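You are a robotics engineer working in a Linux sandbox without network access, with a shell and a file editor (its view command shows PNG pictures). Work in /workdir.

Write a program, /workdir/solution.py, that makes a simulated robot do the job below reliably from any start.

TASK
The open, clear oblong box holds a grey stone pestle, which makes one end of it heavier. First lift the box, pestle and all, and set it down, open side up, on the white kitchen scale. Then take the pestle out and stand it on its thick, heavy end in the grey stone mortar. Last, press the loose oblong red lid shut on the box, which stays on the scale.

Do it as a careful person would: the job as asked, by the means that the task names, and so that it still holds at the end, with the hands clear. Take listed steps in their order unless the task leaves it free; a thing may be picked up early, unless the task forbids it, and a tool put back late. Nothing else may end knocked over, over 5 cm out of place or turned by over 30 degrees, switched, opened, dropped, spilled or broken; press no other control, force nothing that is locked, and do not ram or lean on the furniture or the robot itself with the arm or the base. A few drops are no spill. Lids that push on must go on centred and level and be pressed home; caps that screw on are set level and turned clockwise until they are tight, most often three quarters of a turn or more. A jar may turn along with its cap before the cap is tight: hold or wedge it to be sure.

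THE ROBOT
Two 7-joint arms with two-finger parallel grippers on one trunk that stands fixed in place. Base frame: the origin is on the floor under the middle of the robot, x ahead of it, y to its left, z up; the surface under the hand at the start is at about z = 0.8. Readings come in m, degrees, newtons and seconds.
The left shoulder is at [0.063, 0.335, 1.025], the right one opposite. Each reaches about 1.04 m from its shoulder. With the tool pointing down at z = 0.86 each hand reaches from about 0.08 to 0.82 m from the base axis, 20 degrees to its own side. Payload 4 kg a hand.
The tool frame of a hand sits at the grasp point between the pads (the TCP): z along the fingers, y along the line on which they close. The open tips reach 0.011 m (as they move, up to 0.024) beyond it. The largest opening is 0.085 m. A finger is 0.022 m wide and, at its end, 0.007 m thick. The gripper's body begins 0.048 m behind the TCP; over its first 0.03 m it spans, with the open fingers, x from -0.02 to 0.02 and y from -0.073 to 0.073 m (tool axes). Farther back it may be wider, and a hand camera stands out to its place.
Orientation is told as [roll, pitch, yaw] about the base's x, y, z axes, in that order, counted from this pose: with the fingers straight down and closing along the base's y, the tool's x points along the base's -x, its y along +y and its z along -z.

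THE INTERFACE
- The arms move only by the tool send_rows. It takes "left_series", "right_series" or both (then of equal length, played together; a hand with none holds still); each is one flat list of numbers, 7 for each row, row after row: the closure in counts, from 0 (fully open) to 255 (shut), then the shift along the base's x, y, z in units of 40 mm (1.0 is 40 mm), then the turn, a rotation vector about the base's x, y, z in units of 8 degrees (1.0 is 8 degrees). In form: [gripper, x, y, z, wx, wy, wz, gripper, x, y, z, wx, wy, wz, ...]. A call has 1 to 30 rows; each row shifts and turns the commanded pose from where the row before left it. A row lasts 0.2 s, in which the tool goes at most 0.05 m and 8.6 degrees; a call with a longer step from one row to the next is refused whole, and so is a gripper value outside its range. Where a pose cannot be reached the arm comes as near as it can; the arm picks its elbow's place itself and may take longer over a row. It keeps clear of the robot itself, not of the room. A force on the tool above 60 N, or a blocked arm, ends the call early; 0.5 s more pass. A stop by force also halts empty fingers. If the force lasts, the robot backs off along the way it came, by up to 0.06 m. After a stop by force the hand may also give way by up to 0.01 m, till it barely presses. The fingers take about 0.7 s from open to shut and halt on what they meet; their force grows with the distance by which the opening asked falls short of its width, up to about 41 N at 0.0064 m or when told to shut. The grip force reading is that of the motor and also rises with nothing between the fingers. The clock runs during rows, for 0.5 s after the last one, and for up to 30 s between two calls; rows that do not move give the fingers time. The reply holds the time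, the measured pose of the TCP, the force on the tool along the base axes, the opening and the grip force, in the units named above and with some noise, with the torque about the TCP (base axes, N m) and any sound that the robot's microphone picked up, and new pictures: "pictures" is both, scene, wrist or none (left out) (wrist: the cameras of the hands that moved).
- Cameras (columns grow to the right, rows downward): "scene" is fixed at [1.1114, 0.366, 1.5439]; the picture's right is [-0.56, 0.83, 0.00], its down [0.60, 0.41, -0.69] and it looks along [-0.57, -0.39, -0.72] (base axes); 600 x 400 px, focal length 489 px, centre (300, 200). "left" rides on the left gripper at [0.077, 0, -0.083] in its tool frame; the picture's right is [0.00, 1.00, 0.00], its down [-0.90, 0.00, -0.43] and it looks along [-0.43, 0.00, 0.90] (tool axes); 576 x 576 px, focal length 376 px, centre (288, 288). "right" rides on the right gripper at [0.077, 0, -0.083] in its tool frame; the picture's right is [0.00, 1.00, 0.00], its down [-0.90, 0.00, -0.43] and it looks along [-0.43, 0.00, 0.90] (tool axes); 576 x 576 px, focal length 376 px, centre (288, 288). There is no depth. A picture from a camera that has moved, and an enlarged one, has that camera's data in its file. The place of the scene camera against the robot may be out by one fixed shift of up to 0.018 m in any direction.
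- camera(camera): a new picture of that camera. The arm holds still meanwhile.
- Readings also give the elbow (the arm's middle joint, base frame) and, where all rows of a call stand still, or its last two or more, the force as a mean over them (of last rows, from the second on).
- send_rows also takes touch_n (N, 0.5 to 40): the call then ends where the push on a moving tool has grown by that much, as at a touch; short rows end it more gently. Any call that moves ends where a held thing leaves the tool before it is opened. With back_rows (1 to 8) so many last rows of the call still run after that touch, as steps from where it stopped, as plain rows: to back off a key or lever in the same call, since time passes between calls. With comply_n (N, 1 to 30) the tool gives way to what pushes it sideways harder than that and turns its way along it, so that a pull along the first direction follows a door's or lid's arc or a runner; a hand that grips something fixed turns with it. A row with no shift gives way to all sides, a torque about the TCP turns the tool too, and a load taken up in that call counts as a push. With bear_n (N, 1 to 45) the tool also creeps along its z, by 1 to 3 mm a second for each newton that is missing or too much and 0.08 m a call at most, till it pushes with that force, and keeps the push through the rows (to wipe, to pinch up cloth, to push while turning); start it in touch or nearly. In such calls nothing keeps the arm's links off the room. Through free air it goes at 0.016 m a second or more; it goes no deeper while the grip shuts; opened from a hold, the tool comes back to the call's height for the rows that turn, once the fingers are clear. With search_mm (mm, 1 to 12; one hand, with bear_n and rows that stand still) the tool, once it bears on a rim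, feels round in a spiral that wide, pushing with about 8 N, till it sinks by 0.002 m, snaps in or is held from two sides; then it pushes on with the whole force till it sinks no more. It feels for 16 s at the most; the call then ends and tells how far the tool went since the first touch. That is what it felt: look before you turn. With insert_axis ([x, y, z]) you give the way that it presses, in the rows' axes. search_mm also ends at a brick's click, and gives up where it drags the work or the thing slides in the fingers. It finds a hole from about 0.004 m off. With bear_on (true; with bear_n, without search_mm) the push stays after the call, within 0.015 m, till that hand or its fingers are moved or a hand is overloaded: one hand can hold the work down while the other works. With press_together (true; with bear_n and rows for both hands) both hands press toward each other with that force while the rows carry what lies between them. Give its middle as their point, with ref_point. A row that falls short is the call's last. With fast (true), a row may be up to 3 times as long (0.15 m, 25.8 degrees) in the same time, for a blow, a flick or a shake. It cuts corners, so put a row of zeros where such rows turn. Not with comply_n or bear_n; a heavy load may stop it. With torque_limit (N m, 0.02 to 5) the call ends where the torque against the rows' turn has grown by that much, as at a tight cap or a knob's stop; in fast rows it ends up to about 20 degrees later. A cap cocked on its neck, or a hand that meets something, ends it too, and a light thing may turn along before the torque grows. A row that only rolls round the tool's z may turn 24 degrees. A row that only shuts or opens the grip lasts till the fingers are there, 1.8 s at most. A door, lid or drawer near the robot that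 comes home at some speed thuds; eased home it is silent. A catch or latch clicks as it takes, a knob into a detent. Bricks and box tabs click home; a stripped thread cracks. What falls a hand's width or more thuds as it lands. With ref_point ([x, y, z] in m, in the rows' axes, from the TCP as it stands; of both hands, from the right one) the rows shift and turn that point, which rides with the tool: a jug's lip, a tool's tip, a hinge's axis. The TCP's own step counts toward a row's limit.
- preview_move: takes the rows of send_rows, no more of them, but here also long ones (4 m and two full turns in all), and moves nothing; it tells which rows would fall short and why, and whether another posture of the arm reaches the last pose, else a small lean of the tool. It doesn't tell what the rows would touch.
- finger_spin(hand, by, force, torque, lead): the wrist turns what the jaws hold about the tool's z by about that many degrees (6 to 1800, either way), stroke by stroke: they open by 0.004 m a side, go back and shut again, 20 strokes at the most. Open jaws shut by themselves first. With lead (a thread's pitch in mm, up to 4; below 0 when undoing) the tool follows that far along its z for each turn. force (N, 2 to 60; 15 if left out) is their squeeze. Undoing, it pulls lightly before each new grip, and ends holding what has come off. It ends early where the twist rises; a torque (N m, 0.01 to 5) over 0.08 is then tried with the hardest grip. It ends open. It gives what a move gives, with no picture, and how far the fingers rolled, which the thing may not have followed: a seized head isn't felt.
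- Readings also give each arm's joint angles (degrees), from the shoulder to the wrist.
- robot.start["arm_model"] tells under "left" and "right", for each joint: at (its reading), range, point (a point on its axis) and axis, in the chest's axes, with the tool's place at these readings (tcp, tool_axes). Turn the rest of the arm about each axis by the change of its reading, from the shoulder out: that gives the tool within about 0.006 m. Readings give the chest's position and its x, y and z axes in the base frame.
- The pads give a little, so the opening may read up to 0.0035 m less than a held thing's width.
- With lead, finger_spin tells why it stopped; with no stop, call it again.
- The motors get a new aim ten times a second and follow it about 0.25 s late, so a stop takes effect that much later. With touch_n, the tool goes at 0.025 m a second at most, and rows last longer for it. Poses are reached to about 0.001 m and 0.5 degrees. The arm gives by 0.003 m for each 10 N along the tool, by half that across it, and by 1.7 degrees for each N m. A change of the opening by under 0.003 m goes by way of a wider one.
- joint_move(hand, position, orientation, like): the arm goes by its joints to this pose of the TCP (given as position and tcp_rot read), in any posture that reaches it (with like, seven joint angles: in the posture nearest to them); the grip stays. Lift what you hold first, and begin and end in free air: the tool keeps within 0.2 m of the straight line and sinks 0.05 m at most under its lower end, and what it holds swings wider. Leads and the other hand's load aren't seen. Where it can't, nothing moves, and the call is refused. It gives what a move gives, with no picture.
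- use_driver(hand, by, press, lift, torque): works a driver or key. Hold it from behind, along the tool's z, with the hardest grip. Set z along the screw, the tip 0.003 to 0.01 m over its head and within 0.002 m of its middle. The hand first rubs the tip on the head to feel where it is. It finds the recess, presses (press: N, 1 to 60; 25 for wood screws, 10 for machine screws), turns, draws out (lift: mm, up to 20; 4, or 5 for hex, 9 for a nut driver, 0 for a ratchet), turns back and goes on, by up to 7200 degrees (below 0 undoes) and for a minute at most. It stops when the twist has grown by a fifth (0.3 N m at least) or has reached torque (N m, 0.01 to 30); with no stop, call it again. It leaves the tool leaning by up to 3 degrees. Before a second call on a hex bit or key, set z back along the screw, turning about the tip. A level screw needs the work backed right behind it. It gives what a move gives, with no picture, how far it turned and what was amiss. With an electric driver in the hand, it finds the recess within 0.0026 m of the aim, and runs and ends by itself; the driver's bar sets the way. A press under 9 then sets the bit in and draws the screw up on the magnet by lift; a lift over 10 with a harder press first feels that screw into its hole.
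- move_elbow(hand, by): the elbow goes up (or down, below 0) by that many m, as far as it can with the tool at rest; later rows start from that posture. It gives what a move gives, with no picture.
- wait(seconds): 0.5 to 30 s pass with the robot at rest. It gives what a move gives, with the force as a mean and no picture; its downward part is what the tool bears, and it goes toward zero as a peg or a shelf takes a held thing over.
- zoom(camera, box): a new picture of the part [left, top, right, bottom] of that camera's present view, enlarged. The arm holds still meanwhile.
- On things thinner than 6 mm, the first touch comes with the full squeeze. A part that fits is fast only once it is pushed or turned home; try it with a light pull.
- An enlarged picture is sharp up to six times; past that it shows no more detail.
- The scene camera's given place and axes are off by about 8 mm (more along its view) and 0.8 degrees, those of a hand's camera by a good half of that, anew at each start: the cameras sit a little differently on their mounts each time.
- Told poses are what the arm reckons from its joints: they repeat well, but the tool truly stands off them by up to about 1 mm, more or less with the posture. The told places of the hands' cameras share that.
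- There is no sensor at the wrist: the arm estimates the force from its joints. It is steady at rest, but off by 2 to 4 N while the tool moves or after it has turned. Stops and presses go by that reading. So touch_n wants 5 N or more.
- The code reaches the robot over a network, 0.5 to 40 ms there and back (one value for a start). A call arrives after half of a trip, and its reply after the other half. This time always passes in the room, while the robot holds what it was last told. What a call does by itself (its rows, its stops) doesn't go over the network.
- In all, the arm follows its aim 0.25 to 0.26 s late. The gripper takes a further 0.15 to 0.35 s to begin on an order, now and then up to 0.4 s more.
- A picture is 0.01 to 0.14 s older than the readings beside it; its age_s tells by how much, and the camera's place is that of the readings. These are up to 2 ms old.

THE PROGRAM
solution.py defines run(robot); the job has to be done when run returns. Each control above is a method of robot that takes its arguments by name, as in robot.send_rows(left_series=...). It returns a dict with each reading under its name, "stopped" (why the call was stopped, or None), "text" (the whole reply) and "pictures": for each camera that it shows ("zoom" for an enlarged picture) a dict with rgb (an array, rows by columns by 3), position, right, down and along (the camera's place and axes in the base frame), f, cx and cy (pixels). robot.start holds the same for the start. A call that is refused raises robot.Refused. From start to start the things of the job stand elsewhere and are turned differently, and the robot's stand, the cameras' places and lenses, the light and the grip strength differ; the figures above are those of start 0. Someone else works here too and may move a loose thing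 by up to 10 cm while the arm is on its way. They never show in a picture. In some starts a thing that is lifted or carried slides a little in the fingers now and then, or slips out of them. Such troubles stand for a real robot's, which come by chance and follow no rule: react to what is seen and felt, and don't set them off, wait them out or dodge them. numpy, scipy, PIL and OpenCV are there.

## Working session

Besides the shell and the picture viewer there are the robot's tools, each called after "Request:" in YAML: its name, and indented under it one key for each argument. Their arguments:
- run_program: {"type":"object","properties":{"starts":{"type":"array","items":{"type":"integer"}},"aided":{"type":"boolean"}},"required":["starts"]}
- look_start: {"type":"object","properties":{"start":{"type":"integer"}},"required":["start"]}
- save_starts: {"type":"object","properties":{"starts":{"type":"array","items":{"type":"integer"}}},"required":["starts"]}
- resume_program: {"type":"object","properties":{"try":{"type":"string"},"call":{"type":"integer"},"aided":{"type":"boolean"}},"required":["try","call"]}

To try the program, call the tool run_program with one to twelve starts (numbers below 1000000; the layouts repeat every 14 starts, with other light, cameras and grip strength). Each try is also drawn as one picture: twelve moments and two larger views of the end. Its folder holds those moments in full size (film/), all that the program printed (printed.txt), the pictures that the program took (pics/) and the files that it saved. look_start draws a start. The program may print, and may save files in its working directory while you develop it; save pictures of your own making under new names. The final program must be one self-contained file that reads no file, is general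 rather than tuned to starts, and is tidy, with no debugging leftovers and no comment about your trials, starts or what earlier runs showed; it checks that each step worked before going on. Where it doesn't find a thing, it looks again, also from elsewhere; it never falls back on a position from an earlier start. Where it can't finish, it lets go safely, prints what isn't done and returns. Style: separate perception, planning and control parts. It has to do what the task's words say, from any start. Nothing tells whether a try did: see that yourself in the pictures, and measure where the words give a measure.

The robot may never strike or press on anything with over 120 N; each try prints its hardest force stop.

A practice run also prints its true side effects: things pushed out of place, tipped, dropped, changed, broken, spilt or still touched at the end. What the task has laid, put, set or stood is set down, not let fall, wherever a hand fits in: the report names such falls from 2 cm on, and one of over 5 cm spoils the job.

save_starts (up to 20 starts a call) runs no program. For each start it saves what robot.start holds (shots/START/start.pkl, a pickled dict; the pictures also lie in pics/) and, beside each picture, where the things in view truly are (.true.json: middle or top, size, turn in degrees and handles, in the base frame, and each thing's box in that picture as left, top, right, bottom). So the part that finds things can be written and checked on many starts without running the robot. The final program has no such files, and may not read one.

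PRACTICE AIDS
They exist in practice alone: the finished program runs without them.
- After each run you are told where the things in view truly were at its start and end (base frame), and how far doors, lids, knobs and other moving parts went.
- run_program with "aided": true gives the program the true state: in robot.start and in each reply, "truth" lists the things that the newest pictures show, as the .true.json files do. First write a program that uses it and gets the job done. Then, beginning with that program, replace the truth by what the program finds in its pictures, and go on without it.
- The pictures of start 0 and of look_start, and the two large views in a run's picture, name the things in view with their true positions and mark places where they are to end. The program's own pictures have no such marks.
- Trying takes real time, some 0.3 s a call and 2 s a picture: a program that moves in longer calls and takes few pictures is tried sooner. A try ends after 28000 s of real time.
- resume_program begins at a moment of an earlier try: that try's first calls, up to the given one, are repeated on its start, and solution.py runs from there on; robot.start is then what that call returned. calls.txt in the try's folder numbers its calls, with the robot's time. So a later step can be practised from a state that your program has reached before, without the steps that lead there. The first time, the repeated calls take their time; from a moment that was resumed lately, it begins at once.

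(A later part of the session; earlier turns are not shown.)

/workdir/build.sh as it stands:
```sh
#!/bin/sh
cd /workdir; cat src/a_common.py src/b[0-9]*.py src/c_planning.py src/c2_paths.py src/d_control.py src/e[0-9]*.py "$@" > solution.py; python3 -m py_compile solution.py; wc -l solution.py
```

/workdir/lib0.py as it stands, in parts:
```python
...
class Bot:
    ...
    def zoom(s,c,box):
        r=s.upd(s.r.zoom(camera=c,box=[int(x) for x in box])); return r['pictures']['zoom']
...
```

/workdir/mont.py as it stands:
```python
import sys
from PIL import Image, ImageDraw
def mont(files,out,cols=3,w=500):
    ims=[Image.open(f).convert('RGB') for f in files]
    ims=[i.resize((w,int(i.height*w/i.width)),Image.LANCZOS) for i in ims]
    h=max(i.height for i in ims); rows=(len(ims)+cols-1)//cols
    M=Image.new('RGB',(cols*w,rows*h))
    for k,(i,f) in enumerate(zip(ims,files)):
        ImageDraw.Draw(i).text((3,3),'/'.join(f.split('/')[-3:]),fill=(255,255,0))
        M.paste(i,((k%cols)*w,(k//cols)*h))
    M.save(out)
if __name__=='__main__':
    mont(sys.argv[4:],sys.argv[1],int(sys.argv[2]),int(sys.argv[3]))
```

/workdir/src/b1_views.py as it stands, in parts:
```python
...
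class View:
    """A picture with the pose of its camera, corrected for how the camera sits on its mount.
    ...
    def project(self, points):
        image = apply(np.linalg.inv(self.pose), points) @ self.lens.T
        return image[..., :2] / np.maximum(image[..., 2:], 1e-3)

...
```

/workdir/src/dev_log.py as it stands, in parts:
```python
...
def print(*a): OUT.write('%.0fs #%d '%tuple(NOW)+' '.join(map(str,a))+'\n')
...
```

View /workdir/tmp/m.png

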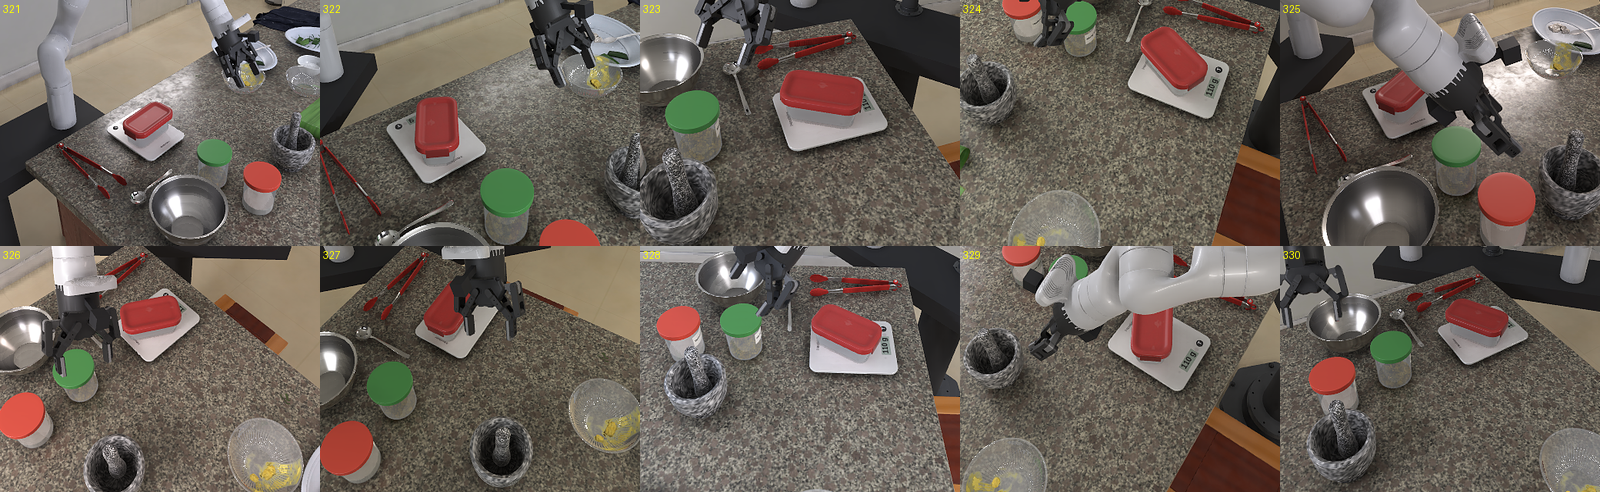

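Request:
run_program:
  starts: [48211,90337,152006,277519,331874,409263,518840,603118,744905,812377,905552,987001]
  aided: false

```text
start 48211: the program ran to its end; ended at 420 s after 232 calls; force stops 0; side effects: none; picture: runs/060_start48211/film.png
truly, at the start (base frame, m): food box middle [0.682, 0.19, 0.83], turned -139.0 degrees; kitchen scale pan top [0.557, -0.02, 0.818], turned -135.0 degrees; pestle middle [0.682, 0.188, 0.843], turned -130.0 degrees; mortar top [0.915, -0.048, 0.824], turned -45.0 degrees; tongs middle [0.382, -0.149, 0.815], turned -43.0 degrees; kitchen scale tare button middle [0.445, 0.015, 0.819], slid to -0.0 (shut 0.0, open 0.002); kitchen scale middle [0.544, -0.007, 0.809], turned -135.0 degrees; soup spoon middle [0.569, -0.23, 0.809], turned -131.0 degrees; bean tub lid middle [0.746, -0.202, 0.897], turned -135.0 degrees; bean tub middle [0.746, -0.202, 0.85], turned -135.0 degrees; steel mixing bowl middle [0.658, -0.375, 0.845], turned -135.0 degrees
truly, at the end (base frame, m): food box middle [0.567, -0.023, 0.848], turned 105.0 degrees; pestle middle [0.908, -0.053, 0.899], turned 60.0 degrees; mortar top [0.915, -0.048, 0.824], turned -45.0 degrees; bean tub lid middle [0.746, -0.202, 0.897], turned -135.0 degrees; lid middle [0.567, -0.023, 0.877], turned -75.0 degrees; mortar middle [0.915, -0.048, 0.845], turned -45.0 degrees; bean tub middle [0.746, -0.202, 0.85], turned -135.0 degrees; kitchen scale middle [0.545, -0.007, 0.809], turned -135.0 degrees; starch tub lid middle [0.863, -0.297, 0.897], turned -135.0 degrees; starch tub middle [0.863, -0.297, 0.85], turned -135.0 degrees; glass paste bowl middle [0.923, 0.257, 0.832], turned -135.0 degrees; soup spoon middle [0.569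, -0.23, 0.809], turned -131.0 degrees; bean paste lump middle [0.955, 0.24, 0.812]; bean paste lump middle [0.943, 0.276, 0.811]; steel mixing bowl middle [0.658, -0.375, 0.845], turned -135.0 degrees; leaf shred middle [0.765, 0.345, 0.801]
truly, parts that move: kitchen scale tare button slides from 0 (shut) to 2 (open) mm: -0 at the start, -0 to -0 on the way, -0 at the end
pestle_into_mortar: the right hand was stopped in row 7 (right hand): the held thing left the tool; the commanded pose is now the measured one
pestle_into_mortar: the pestle is not firmly in the fingers (opening 0.0000 m)
The job is done.

start 90337: the program ran to its end; ended at 331 s after 183 calls; force stops 0; side effects: none; picture: runs/060_start90337/film.png
truly, at the start (base frame, m): food box middle [0.682, 0.19, 0.83], turned -139.0 degrees; kitchen scale pan top [0.557, -0.02, 0.818], turned -135.0 degrees; pestle middle [0.682, 0.188, 0.843], turned -130.0 degrees; mortar top [0.915, -0.048, 0.824], turned -45.0 degrees; tongs middle [0.382, -0.149, 0.815], turned -43.0 degrees; kitchen scale tare button middle [0.445, 0.015, 0.819], slid to -0.0 (shut 0.0, open 0.002); soup spoon middle [0.569, -0.23, 0.809], turned -131.0 degrees; kitchen scale middle [0.544, -0.007, 0.809], turned -135.0 degrees; bean tub lid middle [0.746, -0.201, 0.897], turned -135.0 degrees; bean tub middle [0.746, -0.201, 0.85], turned -135.0 degrees; steel mixing bowl middle [0.658, -0.375, 0.845], turned -135.0 degrees
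truly, at the end (base frame, m): food box middle [0.563, -0.013, 0.848], turned 106.0 degrees; pestle middle [0.908, -0.047, 0.899], turned -26.0 degrees; mortar top [0.915, -0.048, 0.824], turned -45.0 degrees; bean tub lid middle [0.746, -0.201, 0.897], turned -135.0 degrees; bean tub middle [0.746, -0.201, 0.85], turned -135.0 degrees; lid middle [0.563, -0.013, 0.877], turned -74.0 degrees; mortar middle [0.915, -0.048, 0.845], turned -45.0 degrees; starch tub lid middle [0.863, -0.297, 0.897], turned -135.0 degrees; kitchen scale middle [0.545, -0.007, 0.809], turned -135.0 degrees; starch tub middle [0.863, -0.297, 0.85], turned -135.0 degrees; soup spoon middle [0.569, -0.23, 0.809], turned -131.0 degrees; steel mixing bowl middle [0.658, -0.375, 0.845], turned -135.0 degrees; glass paste bowl middle [0.923, 0.257, 0.832], turned -135.0 degrees; tongs middle [0.382, -0.149, 0.815], turned -43.0 degrees
truly, parts that move: kitchen scale tare button slides from 0 (shut) to 2 (open) mm: -0 at the start, -0 to -0 on the way, -0 at the end
The job is done.

start 152006: the program ran to its end; ended at 354 s after 197 calls; force stops 0; side effects: none; picture: runs/060_start152006/film.png
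truly, at the start (base frame, m): food box middle [0.682, 0.261, 0.83], turned -139.0 degrees; kitchen scale pan top [0.557, 0.051, 0.818], turned -135.0 degrees; pestle middle [0.682, 0.259, 0.843], turned -130.0 degrees; mortar top [0.993, -0.138, 0.824], turned 175.0 degrees; tongs middle [0.382, -0.078, 0.815], turned -43.0 degrees; kitchen scale tare button middle [0.445, 0.086, 0.819], slid to -0.0 (shut 0.0, open 0.002); kitchen scale middle [0.544, 0.064, 0.809], turned -135.0 degrees; soup spoon middle [0.569, -0.159, 0.809], turned -131.0 degrees; leaf shred middle [0.759, 0.425, 0.801]; leaf shred middle [0.765, 0.416, 0.801]
truly, at the end (base frame, m): food box middle [0.559, 0.044, 0.848], turned 77.0 degrees; pestle middle [0.982, -0.136, 0.899], turned -26.0 degrees; mortar top [0.993, -0.138, 0.824], turned 175.0 degrees; starch tub lid middle [0.863, -0.226, 0.897], turned -135.0 degrees; starch tub middle [0.863, -0.226, 0.85], turned -135.0 degrees; bean tub lid middle [0.746, -0.131, 0.897], turned -135.0 degrees; bean tub middle [0.746, -0.131, 0.85], turned -135.0 degrees; mortar middle [0.993, -0.138, 0.845], turned 175.0 degrees; steel mixing bowl middle [0.658, -0.304, 0.845], turned -135.0 degrees; soup spoon middle [0.569, -0.159, 0.809], turned -131.0 degrees; lid middle [0.559, 0.044, 0.879], turned -103.0 degrees
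truly, parts that move: kitchen scale tare button slides from 0 (shut) to 2 (open) mm: -0 at the start, -0 to -0 on the way, -0 at the end
The job is done.

start 277519: the program ran to its end; ended at 292 s after 171 calls; force stops 0; side effects: none; picture: runs/060_start277519/film.png
truly, at the start (base frame, m): food box middle [0.398, 0.616, 0.83], turned -94.0 degrees; kitchen scale pan top [0.458, 0.38, 0.818], turned -90.0 degrees; pestle middle [0.399, 0.615, 0.843], turned -85.0 degrees; mortar top [0.838, 0.596, 0.824], turned 176.0 degrees; tongs middle [0.426, 0.165, 0.815], turned 2.0 degrees; lid middle [0.57, 0.6, 0.818], turned -90.0 degrees; kitchen scale middle [0.44, 0.38, 0.809], turned -90.0 degrees; kitchen scale tare button middle [0.354, 0.325, 0.819], slid to -0.0 (shut 0.0, open 0.002); bean tub lid middle [0.72, 0.385, 0.897], turned -90.0 degrees; soup spoon middle [0.615, 0.24, 0.809], turned -86.0 degrees; glass paste bowl middle [0.521, 0.834, 0.832], turned -90.0 degrees; leaf shred middle [0.347, 0.785, 0.801]; bean tub middle [0.72, 0.385, 0.85], turned -90.0 degrees; leaf shred middle [0.337, 0.787, 0.801]; bean paste lump middle [0.556, 0.845, 0.812]; bean paste lump middle [0.522, 0.862, 0.811]
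truly, at the end (base frame, m): food box middle [0.457, 0.389, 0.848], turned 91.0 degrees; pestle middle [0.829, 0.603, 0.899], turned -38.0 degrees; mortar top [0.838, 0.596, 0.824], turned 176.0 degrees; bean tub lid middle [0.72, 0.385, 0.897], turned -90.0 degrees; bean tub middle [0.72, 0.385, 0.85], turned -90.0 degrees; mortar middle [0.838, 0.596, 0.845], turned 176.0 degrees; starch tub lid middle [0.87, 0.4, 0.897], turned -90.0 degrees; starch tub middle [0.87, 0.4, 0.85], turned -90.0 degrees; lid middle [0.457, 0.389, 0.877], turned -89.0 degrees; kitchen scale middle [0.44, 0.38, 0.809], turned -90.0 degrees; steel mixing bowl middle [0.78, 0.2, 0.845], turned -90.0 degrees; soup spoon middle [0.615, 0.24, 0.809], turned -86.0 degrees; glass paste bowl middle [0.521, 0.834, 0.832], turned -90.0 degrees; bean paste lump middle [0.556, 0.845, 0.812]; bean paste lump middle [0.522, 0.862, 0.811]
truly, parts that move: kitchen scale tare button slides from 0 (shut) to 2 (open) mm: -0 at the start, -0 to -0 on the way, -0 at the end
The job is done.

start 331874: the program ran to its end; ended at 407 s after 220 calls; force stops 0; side effects: none; picture: runs/060_start331874/film.png
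truly, at the start (base frame, m): food box middle [0.717, 0.155, 0.83], turned -139.0 degrees; kitchen scale pan top [0.593, -0.055, 0.818], turned -135.0 degrees; pestle middle [0.717, 0.153, 0.843], turned -130.0 degrees; mortar top [0.994, -0.109, 0.824], turned 133.0 degrees; tongs middle [0.417, -0.184, 0.815], turned -43.0 degrees; soup spoon middle [0.605, -0.265, 0.809], turned -131.0 degrees; kitchen scale tare button middle [0.48, -0.02, 0.819], slid to -0.0 (shut 0.0, open 0.002); kitchen scale middle [0.58, -0.042, 0.809], turned -135.0 degrees; bean tub lid middle [0.781, -0.237, 0.897], turned -135.0 degrees; steel mixing bowl middle [0.693, -0.41, 0.845], turned -135.0 degrees; bean tub middle [0.781, -0.237, 0.85], turned -135.0 degrees; leaf shred middle [0.794, 0.319, 0.801]; starch tub lid middle [0.898, -0.332, 0.897], turned -135.0 degrees; leaf shred middle [0.8, 0.31, 0.801]
truly, at the end (base frame, m): food box middle [0.605, -0.06, 0.848], turned -76.0 degrees; pestle middle [0.984, -0.108, 0.899], turned -3.0 degrees; mortar top [0.994, -0.109, 0.824], turned 133.0 degrees; bean tub lid middle [0.781, -0.237, 0.897], turned -135.0 degrees; starch tub lid middle [0.898, -0.332, 0.897], turned -135.0 degrees; bean tub middle [0.781, -0.237, 0.85], turned -135.0 degrees; mortar middle [0.994, -0.109, 0.845], turned 133.0 degrees; starch tub middle [0.898, -0.332, 0.85], turned -135.0 degrees; lid middle [0.605, -0.06, 0.877], turned -76.0 degrees; steel mixing bowl middle [0.693, -0.41, 0.845], turned -135.0 degrees; kitchen scale middle [0.58, -0.042, 0.809], turned -135.0 degrees; soup spoon middle [0.605, -0.265, 0.809], turned -131.0 degrees
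truly, parts that move: kitchen scale tare button slides from 0 (shut) to 2 (open) mm: -0 at the start, -0 to -0 on the way, -0 at the end
shut_box: the left hand was stopped in row 7 (left hand): the held thing left the tool; the commanded pose is now the measured one
The job is done.

start 409263: the program ran to its end; ended at 330 s after 183 calls; force stops 0; side effects: none; picture: runs/060_start409263/film.png
truly, at the start (base frame, m): food box middle [0.682, 0.19, 0.83], turned -139.0 degrees; kitchen scale pan top [0.557, -0.02, 0.818], turned -135.0 degrees; pestle middle [0.682, 0.188, 0.843], turned -130.0 degrees; mortar top [0.891, -0.119, 0.824], turned -55.0 degrees; soup spoon middle [0.569, -0.23, 0.809], turned -131.0 degrees; tongs middle [0.382, -0.149, 0.815], turned -43.0 degrees; bean tub lid middle [0.746, -0.202, 0.897], turned -135.0 degrees; kitchen scale middle [0.544, -0.007, 0.809], turned -135.0 degrees; kitchen scale tare button middle [0.445, 0.015, 0.819], slid to -0.0 (shut 0.0, open 0.002); bean tub middle [0.746, -0.202, 0.85], turned -135.0 degrees; steel mixing bowl middle [0.658, -0.375, 0.845], turned -135.0 degrees; starch tub lid middle [0.863, -0.297, 0.897], turned -135.0 degrees; lid middle [0.792, 0.057, 0.818], turned -135.0 degrees; mortar middle [0.891, -0.119, 0.845], turned -55.0 degrees; starch tub middle [0.863, -0.297, 0.85], turned -135.0 degrees
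truly, at the end (base frame, m): food box middle [0.56, -0.021, 0.848], turned 106.0 degrees; pestle middle [0.883, -0.114, 0.899], turned -35.0 degrees; mortar top [0.891, -0.119, 0.824], turned -55.0 degrees; bean tub lid middle [0.746, -0.202, 0.897], turned -135.0 degrees; bean tub middle [0.746, -0.202, 0.85], turned -135.0 degrees; lid middle [0.56, -0.021, 0.877], turned -74.0 degrees; mortar middle [0.891, -0.119, 0.845], turned -55.0 degrees; starch tub lid middle [0.863, -0.297, 0.897], turned -135.0 degrees; starch tub middle [0.863, -0.297, 0.85], turned -135.0 degrees; kitchen scale middle [0.545, -0.007, 0.809], turned -135.0 degrees; soup spoon middle [0.569, -0.23, 0.809], turned -131.0 degrees; steel mixing bowl middle [0.658, -0.375, 0.845], turned -135.0 degrees; kitchen scale tare button middle [0.445, 0.015, 0.819], slid to -0.0 (shut 0.0, open 0.002); tongs middle [0.382, -0.149, 0.815], turned -43.0 degrees
truly, parts that move: kitchen scale tare button slides from 0 (shut) to 2 (open) mm: -0 at the start, -0 to -0 on the way, -0 at the end
The job is done.

start 518840: the program ran to its end; ended at 434 s after 244 calls; force stops 0; side effects: none; picture: runs/060_start518840/film.png
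truly, at the start (base frame, m): food box middle [0.647, 0.225, 0.83], turned -139.0 degrees; kitchen scale pan top [0.522, 0.016, 0.818], turned -135.0 degrees; pestle middle [0.646, 0.224, 0.843], turned -130.0 degrees; mortar top [0.964, -0.069, 0.824], turned 120.0 degrees; tongs middle [0.347, -0.114, 0.815], turned -43.0 degrees; soup spoon middle [0.534, -0.194, 0.809], turned -131.0 degrees; kitchen scale tare button middle [0.409, 0.05, 0.819], slid to -0.0 (shut 0.0, open 0.002); kitchen scale middle [0.509, 0.028, 0.809], turned -135.0 degrees; bean tub lid middle [0.711, -0.166, 0.897], turned -135.0 degrees; bean tub middle [0.711, -0.166, 0.85], turned -135.0 degrees; steel mixing bowl middle [0.622, -0.339, 0.845], turned -135.0 degrees; leaf shred middle [0.724, 0.389, 0.801]; leaf shred middle [0.73, 0.381, 0.801]; lid middle [0.757, 0.092, 0.818], turned -135.0 degrees; starch tub lid middle [0.827, -0.262, 0.897], turned -135.0 degrees
truly, at the end (base frame, m): food box middle [0.515, 0.01, 0.848], turned -43.0 degrees; kitchen scale pan top [0.522, 0.016, 0.818], turned -135.0 degrees; pestle middle [0.956, -0.071, 0.899], turned -4.0 degrees; mortar top [0.964, -0.069, 0.824], turned 120.0 degrees; bean tub lid middle [0.711, -0.166, 0.897], turned -135.0 degrees; mortar middle [0.964, -0.069, 0.845], turned 120.0 degrees; bean tub middle [0.711, -0.166, 0.85], turned -135.0 degrees; starch tub lid middle [0.827, -0.262, 0.897], turned -135.0 degrees; starch tub middle [0.827, -0.262, 0.85], turned -135.0 degrees; lid middle [0.515, 0.01, 0.877], turned 137.0 degrees; glass paste bowl middle [0.888, 0.292, 0.832], turned -135.0 degrees; kitchen scale middle [0.509, 0.028, 0.809], turned -135.0 degrees
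truly, parts that move: kitchen scale tare button slides from 0 (shut) to 2 (open) mm: -0 at the start, -0 to -0 on the way, -0 at the end
shut_box: the left hand was stopped in row 8 (left hand): the held thing left the tool; the commanded pose is now the measured one
shut_box: the left hand was stopped in row 9 (left hand): the held thing left the tool; the commanded pose is now the measured one
The job is done.

start 603118: the program ran to its end; ended at 335 s after 187 calls; force stops 0; side effects: none; picture: runs/060_start603118/film.png
truly, at the start (base frame, m): food box middle [0.647, 0.225, 0.83], turned -139.0 degrees; kitchen scale pan top [0.522, 0.016, 0.818], turned -135.0 degrees; pestle middle [0.646, 0.224, 0.843], turned -130.0 degrees; mortar top [0.91, -0.086, 0.824], turned 157.0 degrees; tongs middle [0.347, -0.114, 0.815], turned -43.0 degrees; soup spoon middle [0.534, -0.194, 0.809], turned -131.0 degrees; kitchen scale middle [0.509, 0.028, 0.809], turned -135.0 degrees; kitchen scale tare button middle [0.409, 0.05, 0.819], slid to -0.0 (shut 0.0, open 0.002); bean tub lid middle [0.711, -0.166, 0.897], turned -135.0 degrees; bean tub middle [0.711, -0.166, 0.85], turned -135.0 degrees; steel mixing bowl middle [0.622, -0.339, 0.845], turned -135.0 degrees; leaf shred middle [0.724, 0.389, 0.801]; leaf shred middle [0.73, 0.381, 0.801]; lid middle [0.757, 0.092, 0.818], turned -135.0 degrees; starch tub lid middle [0.827, -0.262, 0.897], turned -135.0 degrees
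truly, at the end (base frame, m): food box middle [0.512, 0.011, 0.848], turned -43.0 degrees; pestle middle [0.9, -0.085, 0.899], turned -19.0 degrees; mortar top [0.91, -0.086, 0.824], turned 157.0 degrees; bean tub lid middle [0.711, -0.166, 0.897], turned -135.0 degrees; mortar middle [0.91, -0.086, 0.845], turned 157.0 degrees; bean tub middle [0.711, -0.166, 0.85], turned -135.0 degrees; starch tub lid middle [0.827, -0.262, 0.897], turned -135.0 degrees; lid middle [0.512, 0.011, 0.877], turned 137.0 degrees; starch tub middle [0.827, -0.262, 0.85], turned -135.0 degrees; kitchen scale middle [0.509, 0.028, 0.809], turned -135.0 degrees; glass paste bowl middle [0.888, 0.292, 0.832], turned -135.0 degrees; soup spoon middle [0.534, -0.194, 0.809], turned -131.0 degrees; steel mixing bowl middle [0.622, -0.339, 0.845], turned -135.0 degrees
truly, parts that move: kitchen scale tare button slides from 0 (shut) to 2 (open) mm: -0 at the start, -0 to -0 on the way, -0 at the end
The job is done.

start 744905: the program ran to its end; ended at 360 s after 200 calls; force stops 0; side effects: none; picture: runs/060_start744905/film.png
truly, at the start (base frame, m): food box middle [0.717, 0.225, 0.83], turned -139.0 degrees; kitchen scale pan top [0.593, 0.016, 0.818], turned -135.0 degrees; pestle middle [0.717, 0.224, 0.843], turned -130.0 degrees; mortar top [0.977, 0.024, 0.824], turned 166.0 degrees; tongs middle [0.417, -0.114, 0.815], turned -43.0 degrees; kitchen scale tare button middle [0.48, 0.05, 0.819], slid to -0.0 (shut 0.0, open 0.002); kitchen scale middle [0.58, 0.028, 0.809], turned -135.0 degrees; soup spoon middle [0.605, -0.194, 0.809], turned -131.0 degrees; bean tub lid middle [0.781, -0.166, 0.897], turned -135.0 degrees; bean tub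 middle [0.781, -0.166, 0.85], turned -135.0 degrees; steel mixing bowl middle [0.693, -0.339, 0.845], turned -135.0 degrees
truly, at the end (base frame, m): food box middle [0.6, 0.017, 0.848], turned -104.0 degrees; pestle middle [0.967, 0.028, 0.899], turned -23.0 degrees; mortar top [0.977, 0.024, 0.824], turned 166.0 degrees; mortar middle [0.977, 0.024, 0.845], turned 166.0 degrees; lid middle [0.6, 0.017, 0.877], turned -104.0 degrees; bean tub lid middle [0.781, -0.166, 0.897], turned -135.0 degrees; glass paste bowl middle [0.958, 0.293, 0.832], turned -135.0 degrees; bean tub middle [0.781, -0.166, 0.85], turned -135.0 degrees; bean paste lump middle [0.991, 0.276, 0.812]; kitchen scale middle [0.58, 0.028, 0.809], turned -135.0 degrees; bean paste lump middle [0.978, 0.311, 0.811]; starch tub lid middle [0.898, -0.261, 0.897], turned -135.0 degrees; starch tub middle [0.898, -0.261, 0.85], turned -135.0 degrees; kitchen scale tare button middle [0.48, 0.05, 0.819], slid to -0.0 (shut 0.0, open 0.002)
truly, parts that move: kitchen scale tare button slides from 0 (shut) to 2 (open) mm: -0 at the start, -0 to -0 on the way, -0 at the end
The job is done.

start 812377: the program ran to its end; ended at 296 s after 169 calls; force stops 0; side effects: none; picture: runs/060_start812377/film.png
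truly, at the start (base frame, m): food box middle [0.348, 0.666, 0.83], turned -94.0 degrees; kitchen scale pan top [0.408, 0.43, 0.818], turned -90.0 degrees; pestle middle [0.349, 0.665, 0.843], turned -85.0 degrees; mortar top [0.805, 0.653, 0.824], turned 60.0 degrees; tongs middle [0.376, 0.215, 0.815], turned 2.0 degrees; soup spoon middle [0.565, 0.29, 0.809], turned -86.0 degrees; leaf shred middle [0.287, 0.837, 0.801]; leaf shred middle [0.297, 0.835, 0.801]; steel mixing bowl middle [0.73, 0.25, 0.845], turned -90.0 degrees; kitchen scale tare button middle [0.304, 0.375, 0.819], slid to -0.0 (shut 0.0, open 0.002); kitchen scale middle [0.39, 0.43, 0.809], turned -90.0 degrees; lid middle [0.52, 0.65, 0.818], turned -90.0 degrees; glass paste bowl middle [0.471, 0.885, 0.832], turned -90.0 degrees; bean tub lid middle [0.67, 0.435, 0.897], turned -90.0 degrees
truly, at the end (base frame, m): food box middle [0.41, 0.431, 0.848], turned 92.0 degrees; pestle middle [0.799, 0.656, 0.899], turned -29.0 degrees; mortar top [0.805, 0.653, 0.824], turned 60.0 degrees; bean tub lid middle [0.67, 0.435, 0.897], turned -90.0 degrees; mortar middle [0.805, 0.653, 0.845], turned 60.0 degrees; bean tub middle [0.67, 0.435, 0.85], turned -90.0 degrees; starch tub lid middle [0.82, 0.45, 0.897], turned -90.0 degrees; starch tub middle [0.82, 0.45, 0.85], turned -90.0 degrees; lid middle [0.41, 0.431, 0.877], turned -88.0 degrees; glass paste bowl middle [0.471, 0.885, 0.832], turned -90.0 degrees; kitchen scale middle [0.39, 0.43, 0.809], turned -90.0 degrees; steel mixing bowl middle [0.73, 0.25, 0.845], turned -90.0 degrees; soup spoon middle [0.565, 0.29, 0.809], turned -86.0 degrees
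truly, parts that move: kitchen scale tare button slides from 0 (shut) to 2 (open) mm: -0 at the start, -0 to -0 on the way, -0 at the end
The job is done.

start 905552: the program ran to its end; ended at 381 s after 211 calls; force stops 0; side effects: none; picture: runs/060_start905552/film.png
truly, at the start (base frame, m): food box middle [0.717, 0.155, 0.83], turned -139.0 degrees; kitchen scale pan top [0.593, -0.055, 0.818], turned -135.0 degrees; pestle middle [0.717, 0.153, 0.843], turned -130.0 degrees; mortar top [0.994, -0.109, 0.824], turned 133.0 degrees; tongs middle [0.417, -0.184, 0.815], turned -43.0 degrees; kitchen scale tare button middle [0.48, -0.02, 0.819], slid to -0.0 (shut 0.0, open 0.002); kitchen scale middle [0.58, -0.042, 0.809], turned -135.0 degrees; soup spoon middle [0.605, -0.265, 0.809], turned -131.0 degrees
truly, at the end (base frame, m): food box middle [0.6, -0.058, 0.848], turned -73.0 degrees; pestle middle [0.985, -0.108, 0.899], turned -6.0 degrees; mortar top [0.994, -0.109, 0.824], turned 133.0 degrees; bean tub lid middle [0.781, -0.237, 0.897], turned -135.0 degrees; starch tub lid middle [0.898, -0.332, 0.897], turned -135.0 degrees; bean tub middle [0.781, -0.237, 0.85], turned -135.0 degrees; mortar middle [0.994, -0.109, 0.845], turned 133.0 degrees; starch tub middle [0.898, -0.332, 0.85], turned -135.0 degrees; lid middle [0.6, -0.058, 0.877], turned -74.0 degrees; steel mixing bowl middle [0.693, -0.41, 0.845], turned -135.0 degrees; kitchen scale middle [0.58, -0.042, 0.809], turned -135.0 degrees; soup spoon middle [0.605, -0.265, 0.809], turned -131.0 degrees
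truly, parts that move: kitchen scale tare button slides from 0 (shut) to 2 (open) mm: -0 at the start, -0 to -0 on the way, -0 at the end
pestle_into_mortar: the right hand was stopped in row 7 (right hand): the held thing left the tool; the commanded pose is now the measured one
The job is done.

start 987001: the program ran to its end; ended at 537 s after 314 calls; force stops 0; side effects: none; picture: runs/060_start987001/film.png
truly, at the start (base frame, m): food box middle [0.682, 0.19, 0.83], turned -139.0 degrees; kitchen scale pan top [0.557, -0.02, 0.818], turned -135.0 degrees; pestle middle [0.682, 0.188, 0.843], turned -130.0 degrees; mortar top [0.891, -0.119, 0.824], turned -55.0 degrees; tongs middle [0.382, -0.149, 0.815], turned -43.0 degrees; kitchen scale tare button middle [0.445, 0.015, 0.819], slid to -0.0 (shut 0.0, open 0.002); kitchen scale middle [0.544, -0.007, 0.809], turned -135.0 degrees; soup spoon middle [0.569, -0.23, 0.809], turned -131.0 degrees; bean tub lid middle [0.746, -0.202, 0.897], turned -135.0 degrees; leaf shred middle [0.759, 0.354, 0.801]; leaf shred middle [0.765, 0.345, 0.801]; bean tub middle [0.746, -0.202, 0.85], turned -135.0 degrees; steel mixing bowl middle [0.658, -0.375, 0.845], turned -135.0 degrees; lid middle [0.792, 0.057, 0.818], turned -135.0 degrees
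truly, at the end (base frame, m): food box middle [0.559, -0.026, 0.848], turned 74.0 degrees; pestle middle [0.889, -0.118, 0.899], turned -42.0 degrees; mortar top [0.891, -0.119, 0.824], turned -55.0 degrees; bean tub lid middle [0.746, -0.202, 0.897], turned -135.0 degrees; bean tub middle [0.746, -0.202, 0.85], turned -135.0 degrees; lid middle [0.559, -0.026, 0.877], turned -106.0 degrees; mortar middle [0.891, -0.119, 0.845], turned -55.0 degrees; starch tub lid middle [0.863, -0.297, 0.897], turned -135.0 degrees; kitchen scale middle [0.545, -0.007, 0.809], turned -135.0 degrees; starch tub middle [0.863, -0.297, 0.85], turned -135.0 degrees; soup spoon middle [0.569, -0.23, 0.809], turned -131.0 degrees; steel mixing bowl middle [0.658, -0.375, 0.845], turned -135.0 degrees; kitchen scale tare button middle [0.445, 0.015, 0.819], slid to -0.0 (shut 0.0, open 0.002); tongs middle [0.382, -0.149, 0.815], turned -43.0 degrees; glass paste bowl middle [0.923, 0.257, 0.832], turned -135.0 degrees; bean paste lump middle [0.955, 0.24, 0.812]
truly, parts that move: kitchen scale tare button slides from 0 (shut) to 2 (open) mm: -0 at the start, -0 to -0 on the way, -0 at the end
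shut_box: the left hand was stopped in row 10 (left hand): the held thing left the tool; the commanded pose is now the measured one
shut_box: the box hangs too low in the fingers to clear the scale
shut_box: the left hand was stopped in row 10 (left hand): the held thing left the tool; the commanded pose is now the measured one
The job is done.
```

```bash
cd /workdir; awk '$1>=140' runs/060_start987001/calls.txt | awk '{printf "%s:%s:%s ", $1,$2,substr($4,1,4)}'; echo; ls runs/060_start987001/pics | grep png | tr '\n' ' '; ls runs/060_start987001/film
```

```text
140:257.3:send 141:258.3:wait 142:258.3:came 143:259.1:send 144:260.1:wait 145:260.1:came 146:265.3:send 147:267.6:send 148:268.6:wait 149:268.6:came 150:270.2:send 151:271.8:send 152:273.1:send 153:275.4:send 154:276.6:send 155:278.6:send 156:280.1:join 157:282.0:send 158:283.0:wait 159:283.0:came 160:284.0:send 161:285.0:wait 162:285.0:came 163:289.5:join 164:290.5:wait 165:290.5:came 166:291.5:send 167:292.5:wait 168:292.5:came 169:300.6:join 170:301.6:wait 171:301.6:came 172:302.6:send 173:303.6:wait 174:303.6:came 175:312.4:join 176:313.4:wait 177:313.4:came 178:318.1:send 179:319.6:send 180:322.9:send 181:324.2:send 182:325.5:send 183:326.8:send 184:327.9:send 185:330.3:send 186:332.4:join 187:333.9:send 188:334.9:wait 189:334.9:came 190:336.0:send 191:337.0:wait 192:337.0:came 193:342.2:join 194:343.2:wait 195:343.2:came 196:344.1:send 197:345.1:wait 198:345.1:came 199:353.0:join 200:354.0:wait 201:354.0:came 202:355.0:send 203:356.0:wait 204:356.0:came 205:364.1:join 206:365.1:wait 207:365.1:came 208:366.1:send 209:367.1:wait 210:367.1:came 211:372.5:join 212:373.5:wait 213:373.5:came 214:377.3:send 215:378.8:send 216:382.1:send 217:383.4:send 218:384.7:send 219:385.7:wait 220:385.7:came 221:387.8:send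 222:391.4:send 223:393.3:send 224:396.0:send 225:398.6:join 226:400.1:send 227:401.1:wait 228:401.1:came 229:402.1:send 230:403.1:wait 231:403.1:came 232:407.6:join 233:408.6:wait 234:408.6:came 235:409.5:send 236:410.6:wait 237:410.6:came 238:419.5:join 239:420.2:send 240:421.2:wait 241:421.2:came 242:421.9:send 243:423.0:wait 244:423.0:came 245:428.0:send 246:430.1:send 247:431.1:wait 248:431.1:came 249:432.9:send 250:434.4:send 251:435.5:send 252:437.9:send 253:439.2:send 254:441.4:send 255:443.2:join 256:444.7:send 257:445.8:wait 258:445.8:came 259:446.7:send 260:447.7:wait 261:447.7:came 262:453.3:join 263:454.4:wait 264:454.4:came 265:455.3:send 266:456.3:wait 267:456.3:came 268:465.8:join 269:466.4:send 270:467.5:wait 271:467.5:came 272:468.2:send 273:469.2:wait 274:469.2:came 275:474.4:send 276:476.6:send 277:477.6:wait 278:477.6:came 279:479.2:send 280:480.7:send 281:481.8:send 282:484.4:send 283:490.9:send 284:491.6:send 285:493.6:send 286:496.1:send 287:498.8:join 288:500.3:send 289:501.3:wait 290:501.3:came 291:502.2:send 292:503.2:wait 293:503.2:came 294:506.5:join 295:508.4:send 296:509.7:send 297:514.2:send 298:516.1:send 299:519.0:send 300:520.5:send 301:522.7:send 302:524.1:join 303:525.8:send 304:526.8:wait 305:526.8:came 306:527.8:send 307:528.8:wait 308:528.8:came 309:533.2:join 310:534.2:wait 311:534.2:came 312:535.9:send 313:536.9:wait 314:536.9:came 
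000_left.png 000_right.png 000_scene.png 001_scene.png 009_right.png 012_right.png 016_right.png 019_right.png 023_right.png 026_right.png 030_right.png 033_right.png 037_right.png 040_right.png 044_right.png 047_right.png 051_right.png 054_right.png 058_right.png 061_right.png 071_left.png 075_left.png 078_left.png 082_left.png 086_left.png 094_left.png 105_left.png 108_left.png 112_left.png 115_left.png 119_left.png 122_left.png 145_right.png 148_right.png 152_right.png 155_right.png 158_right.png 161_right.png 168_left.png 171_left.png 176_left.png 187_left.png 190_left.png 193_left.png 196_left.png 200_left.png 203_left.png 206_left.png 219_left.png 223_left.png 226_left.png 229_left.png 233_left.png 236_left.png 239_left.png 242_left.png 246_left.png 253_left.png 262_left.png 265_left.png 268_left.png 271_left.png 276_left.png 279_left.png 283_left.png 294_left.png 297_left.png 300_left.png 303_left.png 308_left.png 311_left.png 315_left.png 328_left.png 331_left.png 344_left.png 347_left.png 350_left.png 353_left.png 00_0s.png
01_17s.png
02_43s.png
03_88s.png
04_113s.png
05_146s.png
06_181s.png
07_229s.png
08_301s.png
09_374s.png
10_443s.png
11_537s.png
```

```bash
cd /workdir && P=runs/060_start987001/pics; python3 mont.py tmp/m.png 4 340 $P/171_left.png $P/190_left.png $P/200_left.png $P/206_left.png $P/223_left.png $P/246_left.png $P/253_left.png $P/262_left.png
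```

```text
(no output)
```

View /workdir/tmp/m.png

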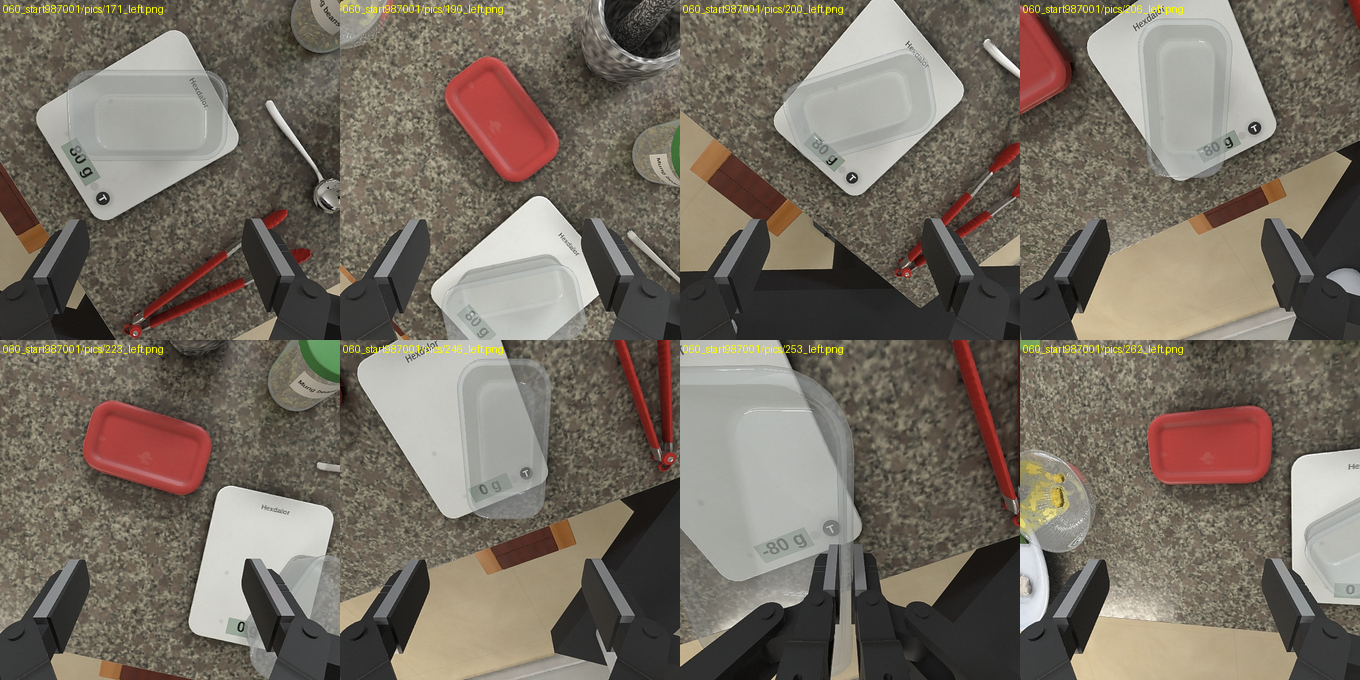

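```bash
cd /workdir
cat > src/dev_t.py <<'EOF'


def run(robot):
    s = robot.start
    print({k: s[k] for k in s if k.startswith("left_") and k[5:8] in ("pos", "tcp", "wri", "gri")}, s["stopped"])
    r = robot.camera(camera="scene")
    for t in r.get("truth") or []:
        if t["name"] in ("food box", "lid"): print(t["name"], t.get("centre"), t.get("yaw"), t.get("tilt"))
    u, v = View(r["pictures"]["scene"]).project(np.array([[0.56, 0.0, 0.87]]))[0]
    robot.camera(camera="left")
    robot.zoom(camera="scene", box=[int(max(0, u - 110)), int(max(0, v - 80)), int(min(600, u + 110)), int(min(400, v + 80))])
EOF
./build.sh src/dev_t.py
```

```text
1632 solution.py
```

Request:
resume_program:
  try: "060_start987001"
  call: 181
  aided: true

```text
start 987001: the program ran to its end; ended at 324 s after 3 calls; force stops 0; side effects: food box is still touched; picture: runs/061_start987001/film.png
truly, at the start (base frame, m): food box middle [0.682, 0.19, 0.83], turned -139.0 degrees; kitchen scale pan top [0.557, -0.02, 0.818], turned -135.0 degrees; pestle middle [0.682, 0.188, 0.843], turned -130.0 degrees; mortar top [0.891, -0.119, 0.824], turned -55.0 degrees; tongs middle [0.382, -0.149, 0.815], turned -43.0 degrees; kitchen scale tare button middle [0.445, 0.015, 0.819], slid to -0.0 (shut 0.0, open 0.002); kitchen scale middle [0.544, -0.007, 0.809], turned -135.0 degrees; soup spoon middle [0.569, -0.23, 0.809], turned -131.0 degrees; bean tub lid middle [0.746, -0.202, 0.897], turned -135.0 degrees; leaf shred middle [0.759, 0.354, 0.801]; leaf shred middle [0.765, 0.345, 0.801]; bean tub middle [0.746, -0.202, 0.85], turned -135.0 degrees; steel mixing bowl middle [0.658, -0.375, 0.845], turned -135.0 degrees; lid middle [0.792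, 0.057, 0.818], turned -135.0 degrees
truly, at the end (base frame, m): food box middle [0.544, 0.005, 0.851], turned 106.0 degrees; kitchen scale pan top [0.557, -0.02, 0.818], turned -135.0 degrees; pestle middle [0.889, -0.118, 0.899], turned -42.0 degrees; mortar top [0.891, -0.119, 0.824], turned -55.0 degrees; kitchen scale middle [0.544, -0.007, 0.809], turned -135.0 degrees; kitchen scale tare button middle [0.445, 0.015, 0.819], slid to -0.0 (shut 0.0, open 0.002); tongs middle [0.382, -0.149, 0.815], turned -43.0 degrees; soup spoon middle [0.569, -0.23, 0.809], turned -131.0 degrees; lid middle [0.777, 0.036, 0.818], turned -139.0 degrees; bean tub lid middle [0.746, -0.202, 0.897], turned -135.0 degrees; bean tub middle [0.746, -0.202, 0.85], turned -135.0 degrees; mortar middle [0.891, -0.119, 0.845], turned -55.0 degrees; steel mixing bowl middle [0.658, -0.375, 0.845], turned -135.0 degrees; leaf shred middle [0.765, 0.345, 0.801]; leaf shred middle [0.759, 0.354, 0.801]
truly, parts that move: kitchen scale tare button slides from 0 (shut) to 2 (open) mm: -0 at the start, -0 to -0 on the way, -0 at the end; top island drawer unit drawer slides from 0 (shut) to 475 (open) mm: 0 at the start, 0 to 0 on the way, 0 at the end; second island drawer unit drawer slides from 0 (shut) to 475 (open) mm: 0 at the start, 0 to 0 on the way, 0 at the end
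{'left_position': [0.5028, 0.0055, 0.8766], 'left_tcp_rot': [-1.3, 0.2, 105.7], 'left_wrist_force': [-0.1, 2.5, 7.2], 'left_grip_width': 0.0068, 'left_grip_force': 43.8} None
food box [0.544, 0.005, 0.851] 106.0 4
lid [0.777, 0.036, 0.818] -139.0 0
```

Request:
resume_program:
  try: "060_start987001"
  call: 182
  aided: true

```text
start 987001: the program ran to its end; ended at 326 s after 3 calls; force stops 0; side effects: food box is still touched; picture: runs/062_start987001/film.png
truly, at the start (base frame, m): food box middle [0.682, 0.19, 0.83], turned -139.0 degrees; kitchen scale pan top [0.557, -0.02, 0.818], turned -135.0 degrees; pestle middle [0.682, 0.188, 0.843], turned -130.0 degrees; mortar top [0.891, -0.119, 0.824], turned -55.0 degrees; tongs middle [0.382, -0.149, 0.815], turned -43.0 degrees; kitchen scale tare button middle [0.445, 0.015, 0.819], slid to -0.0 (shut 0.0, open 0.002); kitchen scale middle [0.544, -0.007, 0.809], turned -135.0 degrees; soup spoon middle [0.569, -0.23, 0.809], turned -131.0 degrees; bean tub lid middle [0.746, -0.202, 0.897], turned -135.0 degrees; leaf shred middle [0.759, 0.354, 0.801]; leaf shred middle [0.765, 0.345, 0.801]; bean tub middle [0.746, -0.202, 0.85], turned -135.0 degrees; steel mixing bowl middle [0.658, -0.375, 0.845], turned -135.0 degrees; lid middle [0.792, 0.057, 0.818], turned -135.0 degrees
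truly, at the end (base frame, m): food box middle [0.54, 0.004, 0.901], turned 106.0 degrees; kitchen scale pan top [0.557, -0.02, 0.818], turned -135.0 degrees; pestle middle [0.889, -0.118, 0.899], turned -42.0 degrees; mortar top [0.891, -0.119, 0.824], turned -55.0 degrees; kitchen scale tare button middle [0.445, 0.015, 0.819], slid to -0.0 (shut 0.0, open 0.002); kitchen scale middle [0.544, -0.007, 0.809], turned -135.0 degrees; tongs middle [0.382, -0.149, 0.815], turned -43.0 degrees; soup spoon middle [0.569, -0.23, 0.809], turned -131.0 degrees; lid middle [0.777, 0.036, 0.818], turned -139.0 degrees; bean tub lid middle [0.746, -0.202, 0.897], turned -135.0 degrees; bean tub middle [0.746, -0.202, 0.85], turned -135.0 degrees; mortar middle [0.891, -0.119, 0.845], turned -55.0 degrees; steel mixing bowl middle [0.658, -0.375, 0.845], turned -135.0 degrees; leaf shred middle [0.765, 0.345, 0.801]
truly, parts that move: kitchen scale tare button slides from 0 (shut) to 2 (open) mm: -0 at the start, -0 to -0 on the way, -0 at the end
{'left_position': [0.4999, 0.0048, 0.9283], 'left_tcp_rot': [0.1, 0.0, 105.5], 'left_wrist_force': [0.8, 0.1, -1.5], 'left_grip_width': 0.0068, 'left_grip_force': 43.6} None
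food box [0.54, 0.004, 0.901] 106.0 6
lid [0.777, 0.036, 0.818] -139.0 0
```

Request:
resume_program:
  try: "060_start987001"
  call: 183
  aided: true

```text
start 987001: the program ran to its end; ended at 329 s after 3 calls; force stops 0; side effects: food box is still touched; picture: runs/063_start987001/film.png
truly, at the start (base frame, m): food box middle [0.682, 0.19, 0.83], turned -139.0 degrees; kitchen scale pan top [0.557, -0.02, 0.818], turned -135.0 degrees; pestle middle [0.682, 0.188, 0.843], turned -130.0 degrees; mortar top [0.891, -0.119, 0.824], turned -55.0 degrees; tongs middle [0.382, -0.149, 0.815], turned -43.0 degrees; kitchen scale tare button middle [0.445, 0.015, 0.819], slid to -0.0 (shut 0.0, open 0.002); kitchen scale middle [0.544, -0.007, 0.809], turned -135.0 degrees; soup spoon middle [0.569, -0.23, 0.809], turned -131.0 degrees; bean tub lid middle [0.746, -0.202, 0.897], turned -135.0 degrees; leaf shred middle [0.759, 0.354, 0.801]; leaf shred middle [0.765, 0.345, 0.801]; bean tub middle [0.746, -0.202, 0.85], turned -135.0 degrees; steel mixing bowl middle [0.658, -0.375, 0.845], turned -135.0 degrees; lid middle [0.792, 0.057, 0.818], turned -135.0 degrees
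truly, at the end (base frame, m): food box middle [0.541, 0.004, 0.853], turned 106.0 degrees; kitchen scale pan top [0.557, -0.02, 0.818], turned -135.0 degrees; pestle middle [0.889, -0.118, 0.899], turned -42.0 degrees; mortar top [0.891, -0.119, 0.824], turned -55.0 degrees; kitchen scale middle [0.544, -0.007, 0.809], turned -135.0 degrees; kitchen scale tare button middle [0.445, 0.015, 0.819], slid to -0.0 (shut 0.0, open 0.002); tongs middle [0.382, -0.149, 0.815], turned -43.0 degrees; soup spoon middle [0.569, -0.23, 0.809], turned -131.0 degrees; lid middle [0.777, 0.036, 0.818], turned -139.0 degrees; bean tub lid middle [0.746, -0.202, 0.897], turned -135.0 degrees; bean tub middle [0.746, -0.202, 0.85], turned -135.0 degrees; mortar middle [0.891, -0.119, 0.845], turned -55.0 degrees; steel mixing bowl middle [0.658, -0.375, 0.845], turned -135.0 degrees; leaf shred middle [0.765, 0.345, 0.801]; leaf shred middle [0.759, 0.354, 0.801]
truly, parts that move: kitchen scale tare button slides from 0 (shut) to 2 (open) mm: -0 at the start, -0 to -0 on the way, -0 at the end
{'left_position': [0.5011, 0.0047, 0.8776], 'left_tcp_rot': [-0.3, 0.5, 105.6], 'left_wrist_force': [-3.7, -2.6, 0.7], 'left_grip_width': 0.0068, 'left_grip_force': 43.5} stopped in row 14 (left hand): the force on the tool changed by as much as was asked; the commanded pose now lies on the row's line, as far along as the tool got
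food box [0.541, 0.004, 0.853] 106.0 6
lid [0.777, 0.036, 0.818] -139.0 0
```

```bash
cd /workdir && python3 mont.py tmp/m.png 3 440 runs/06[123]_start987001/pics/*_left.png runs/06[123]_start987001/pics/*_zoom.png
```

```text
(no output)
```

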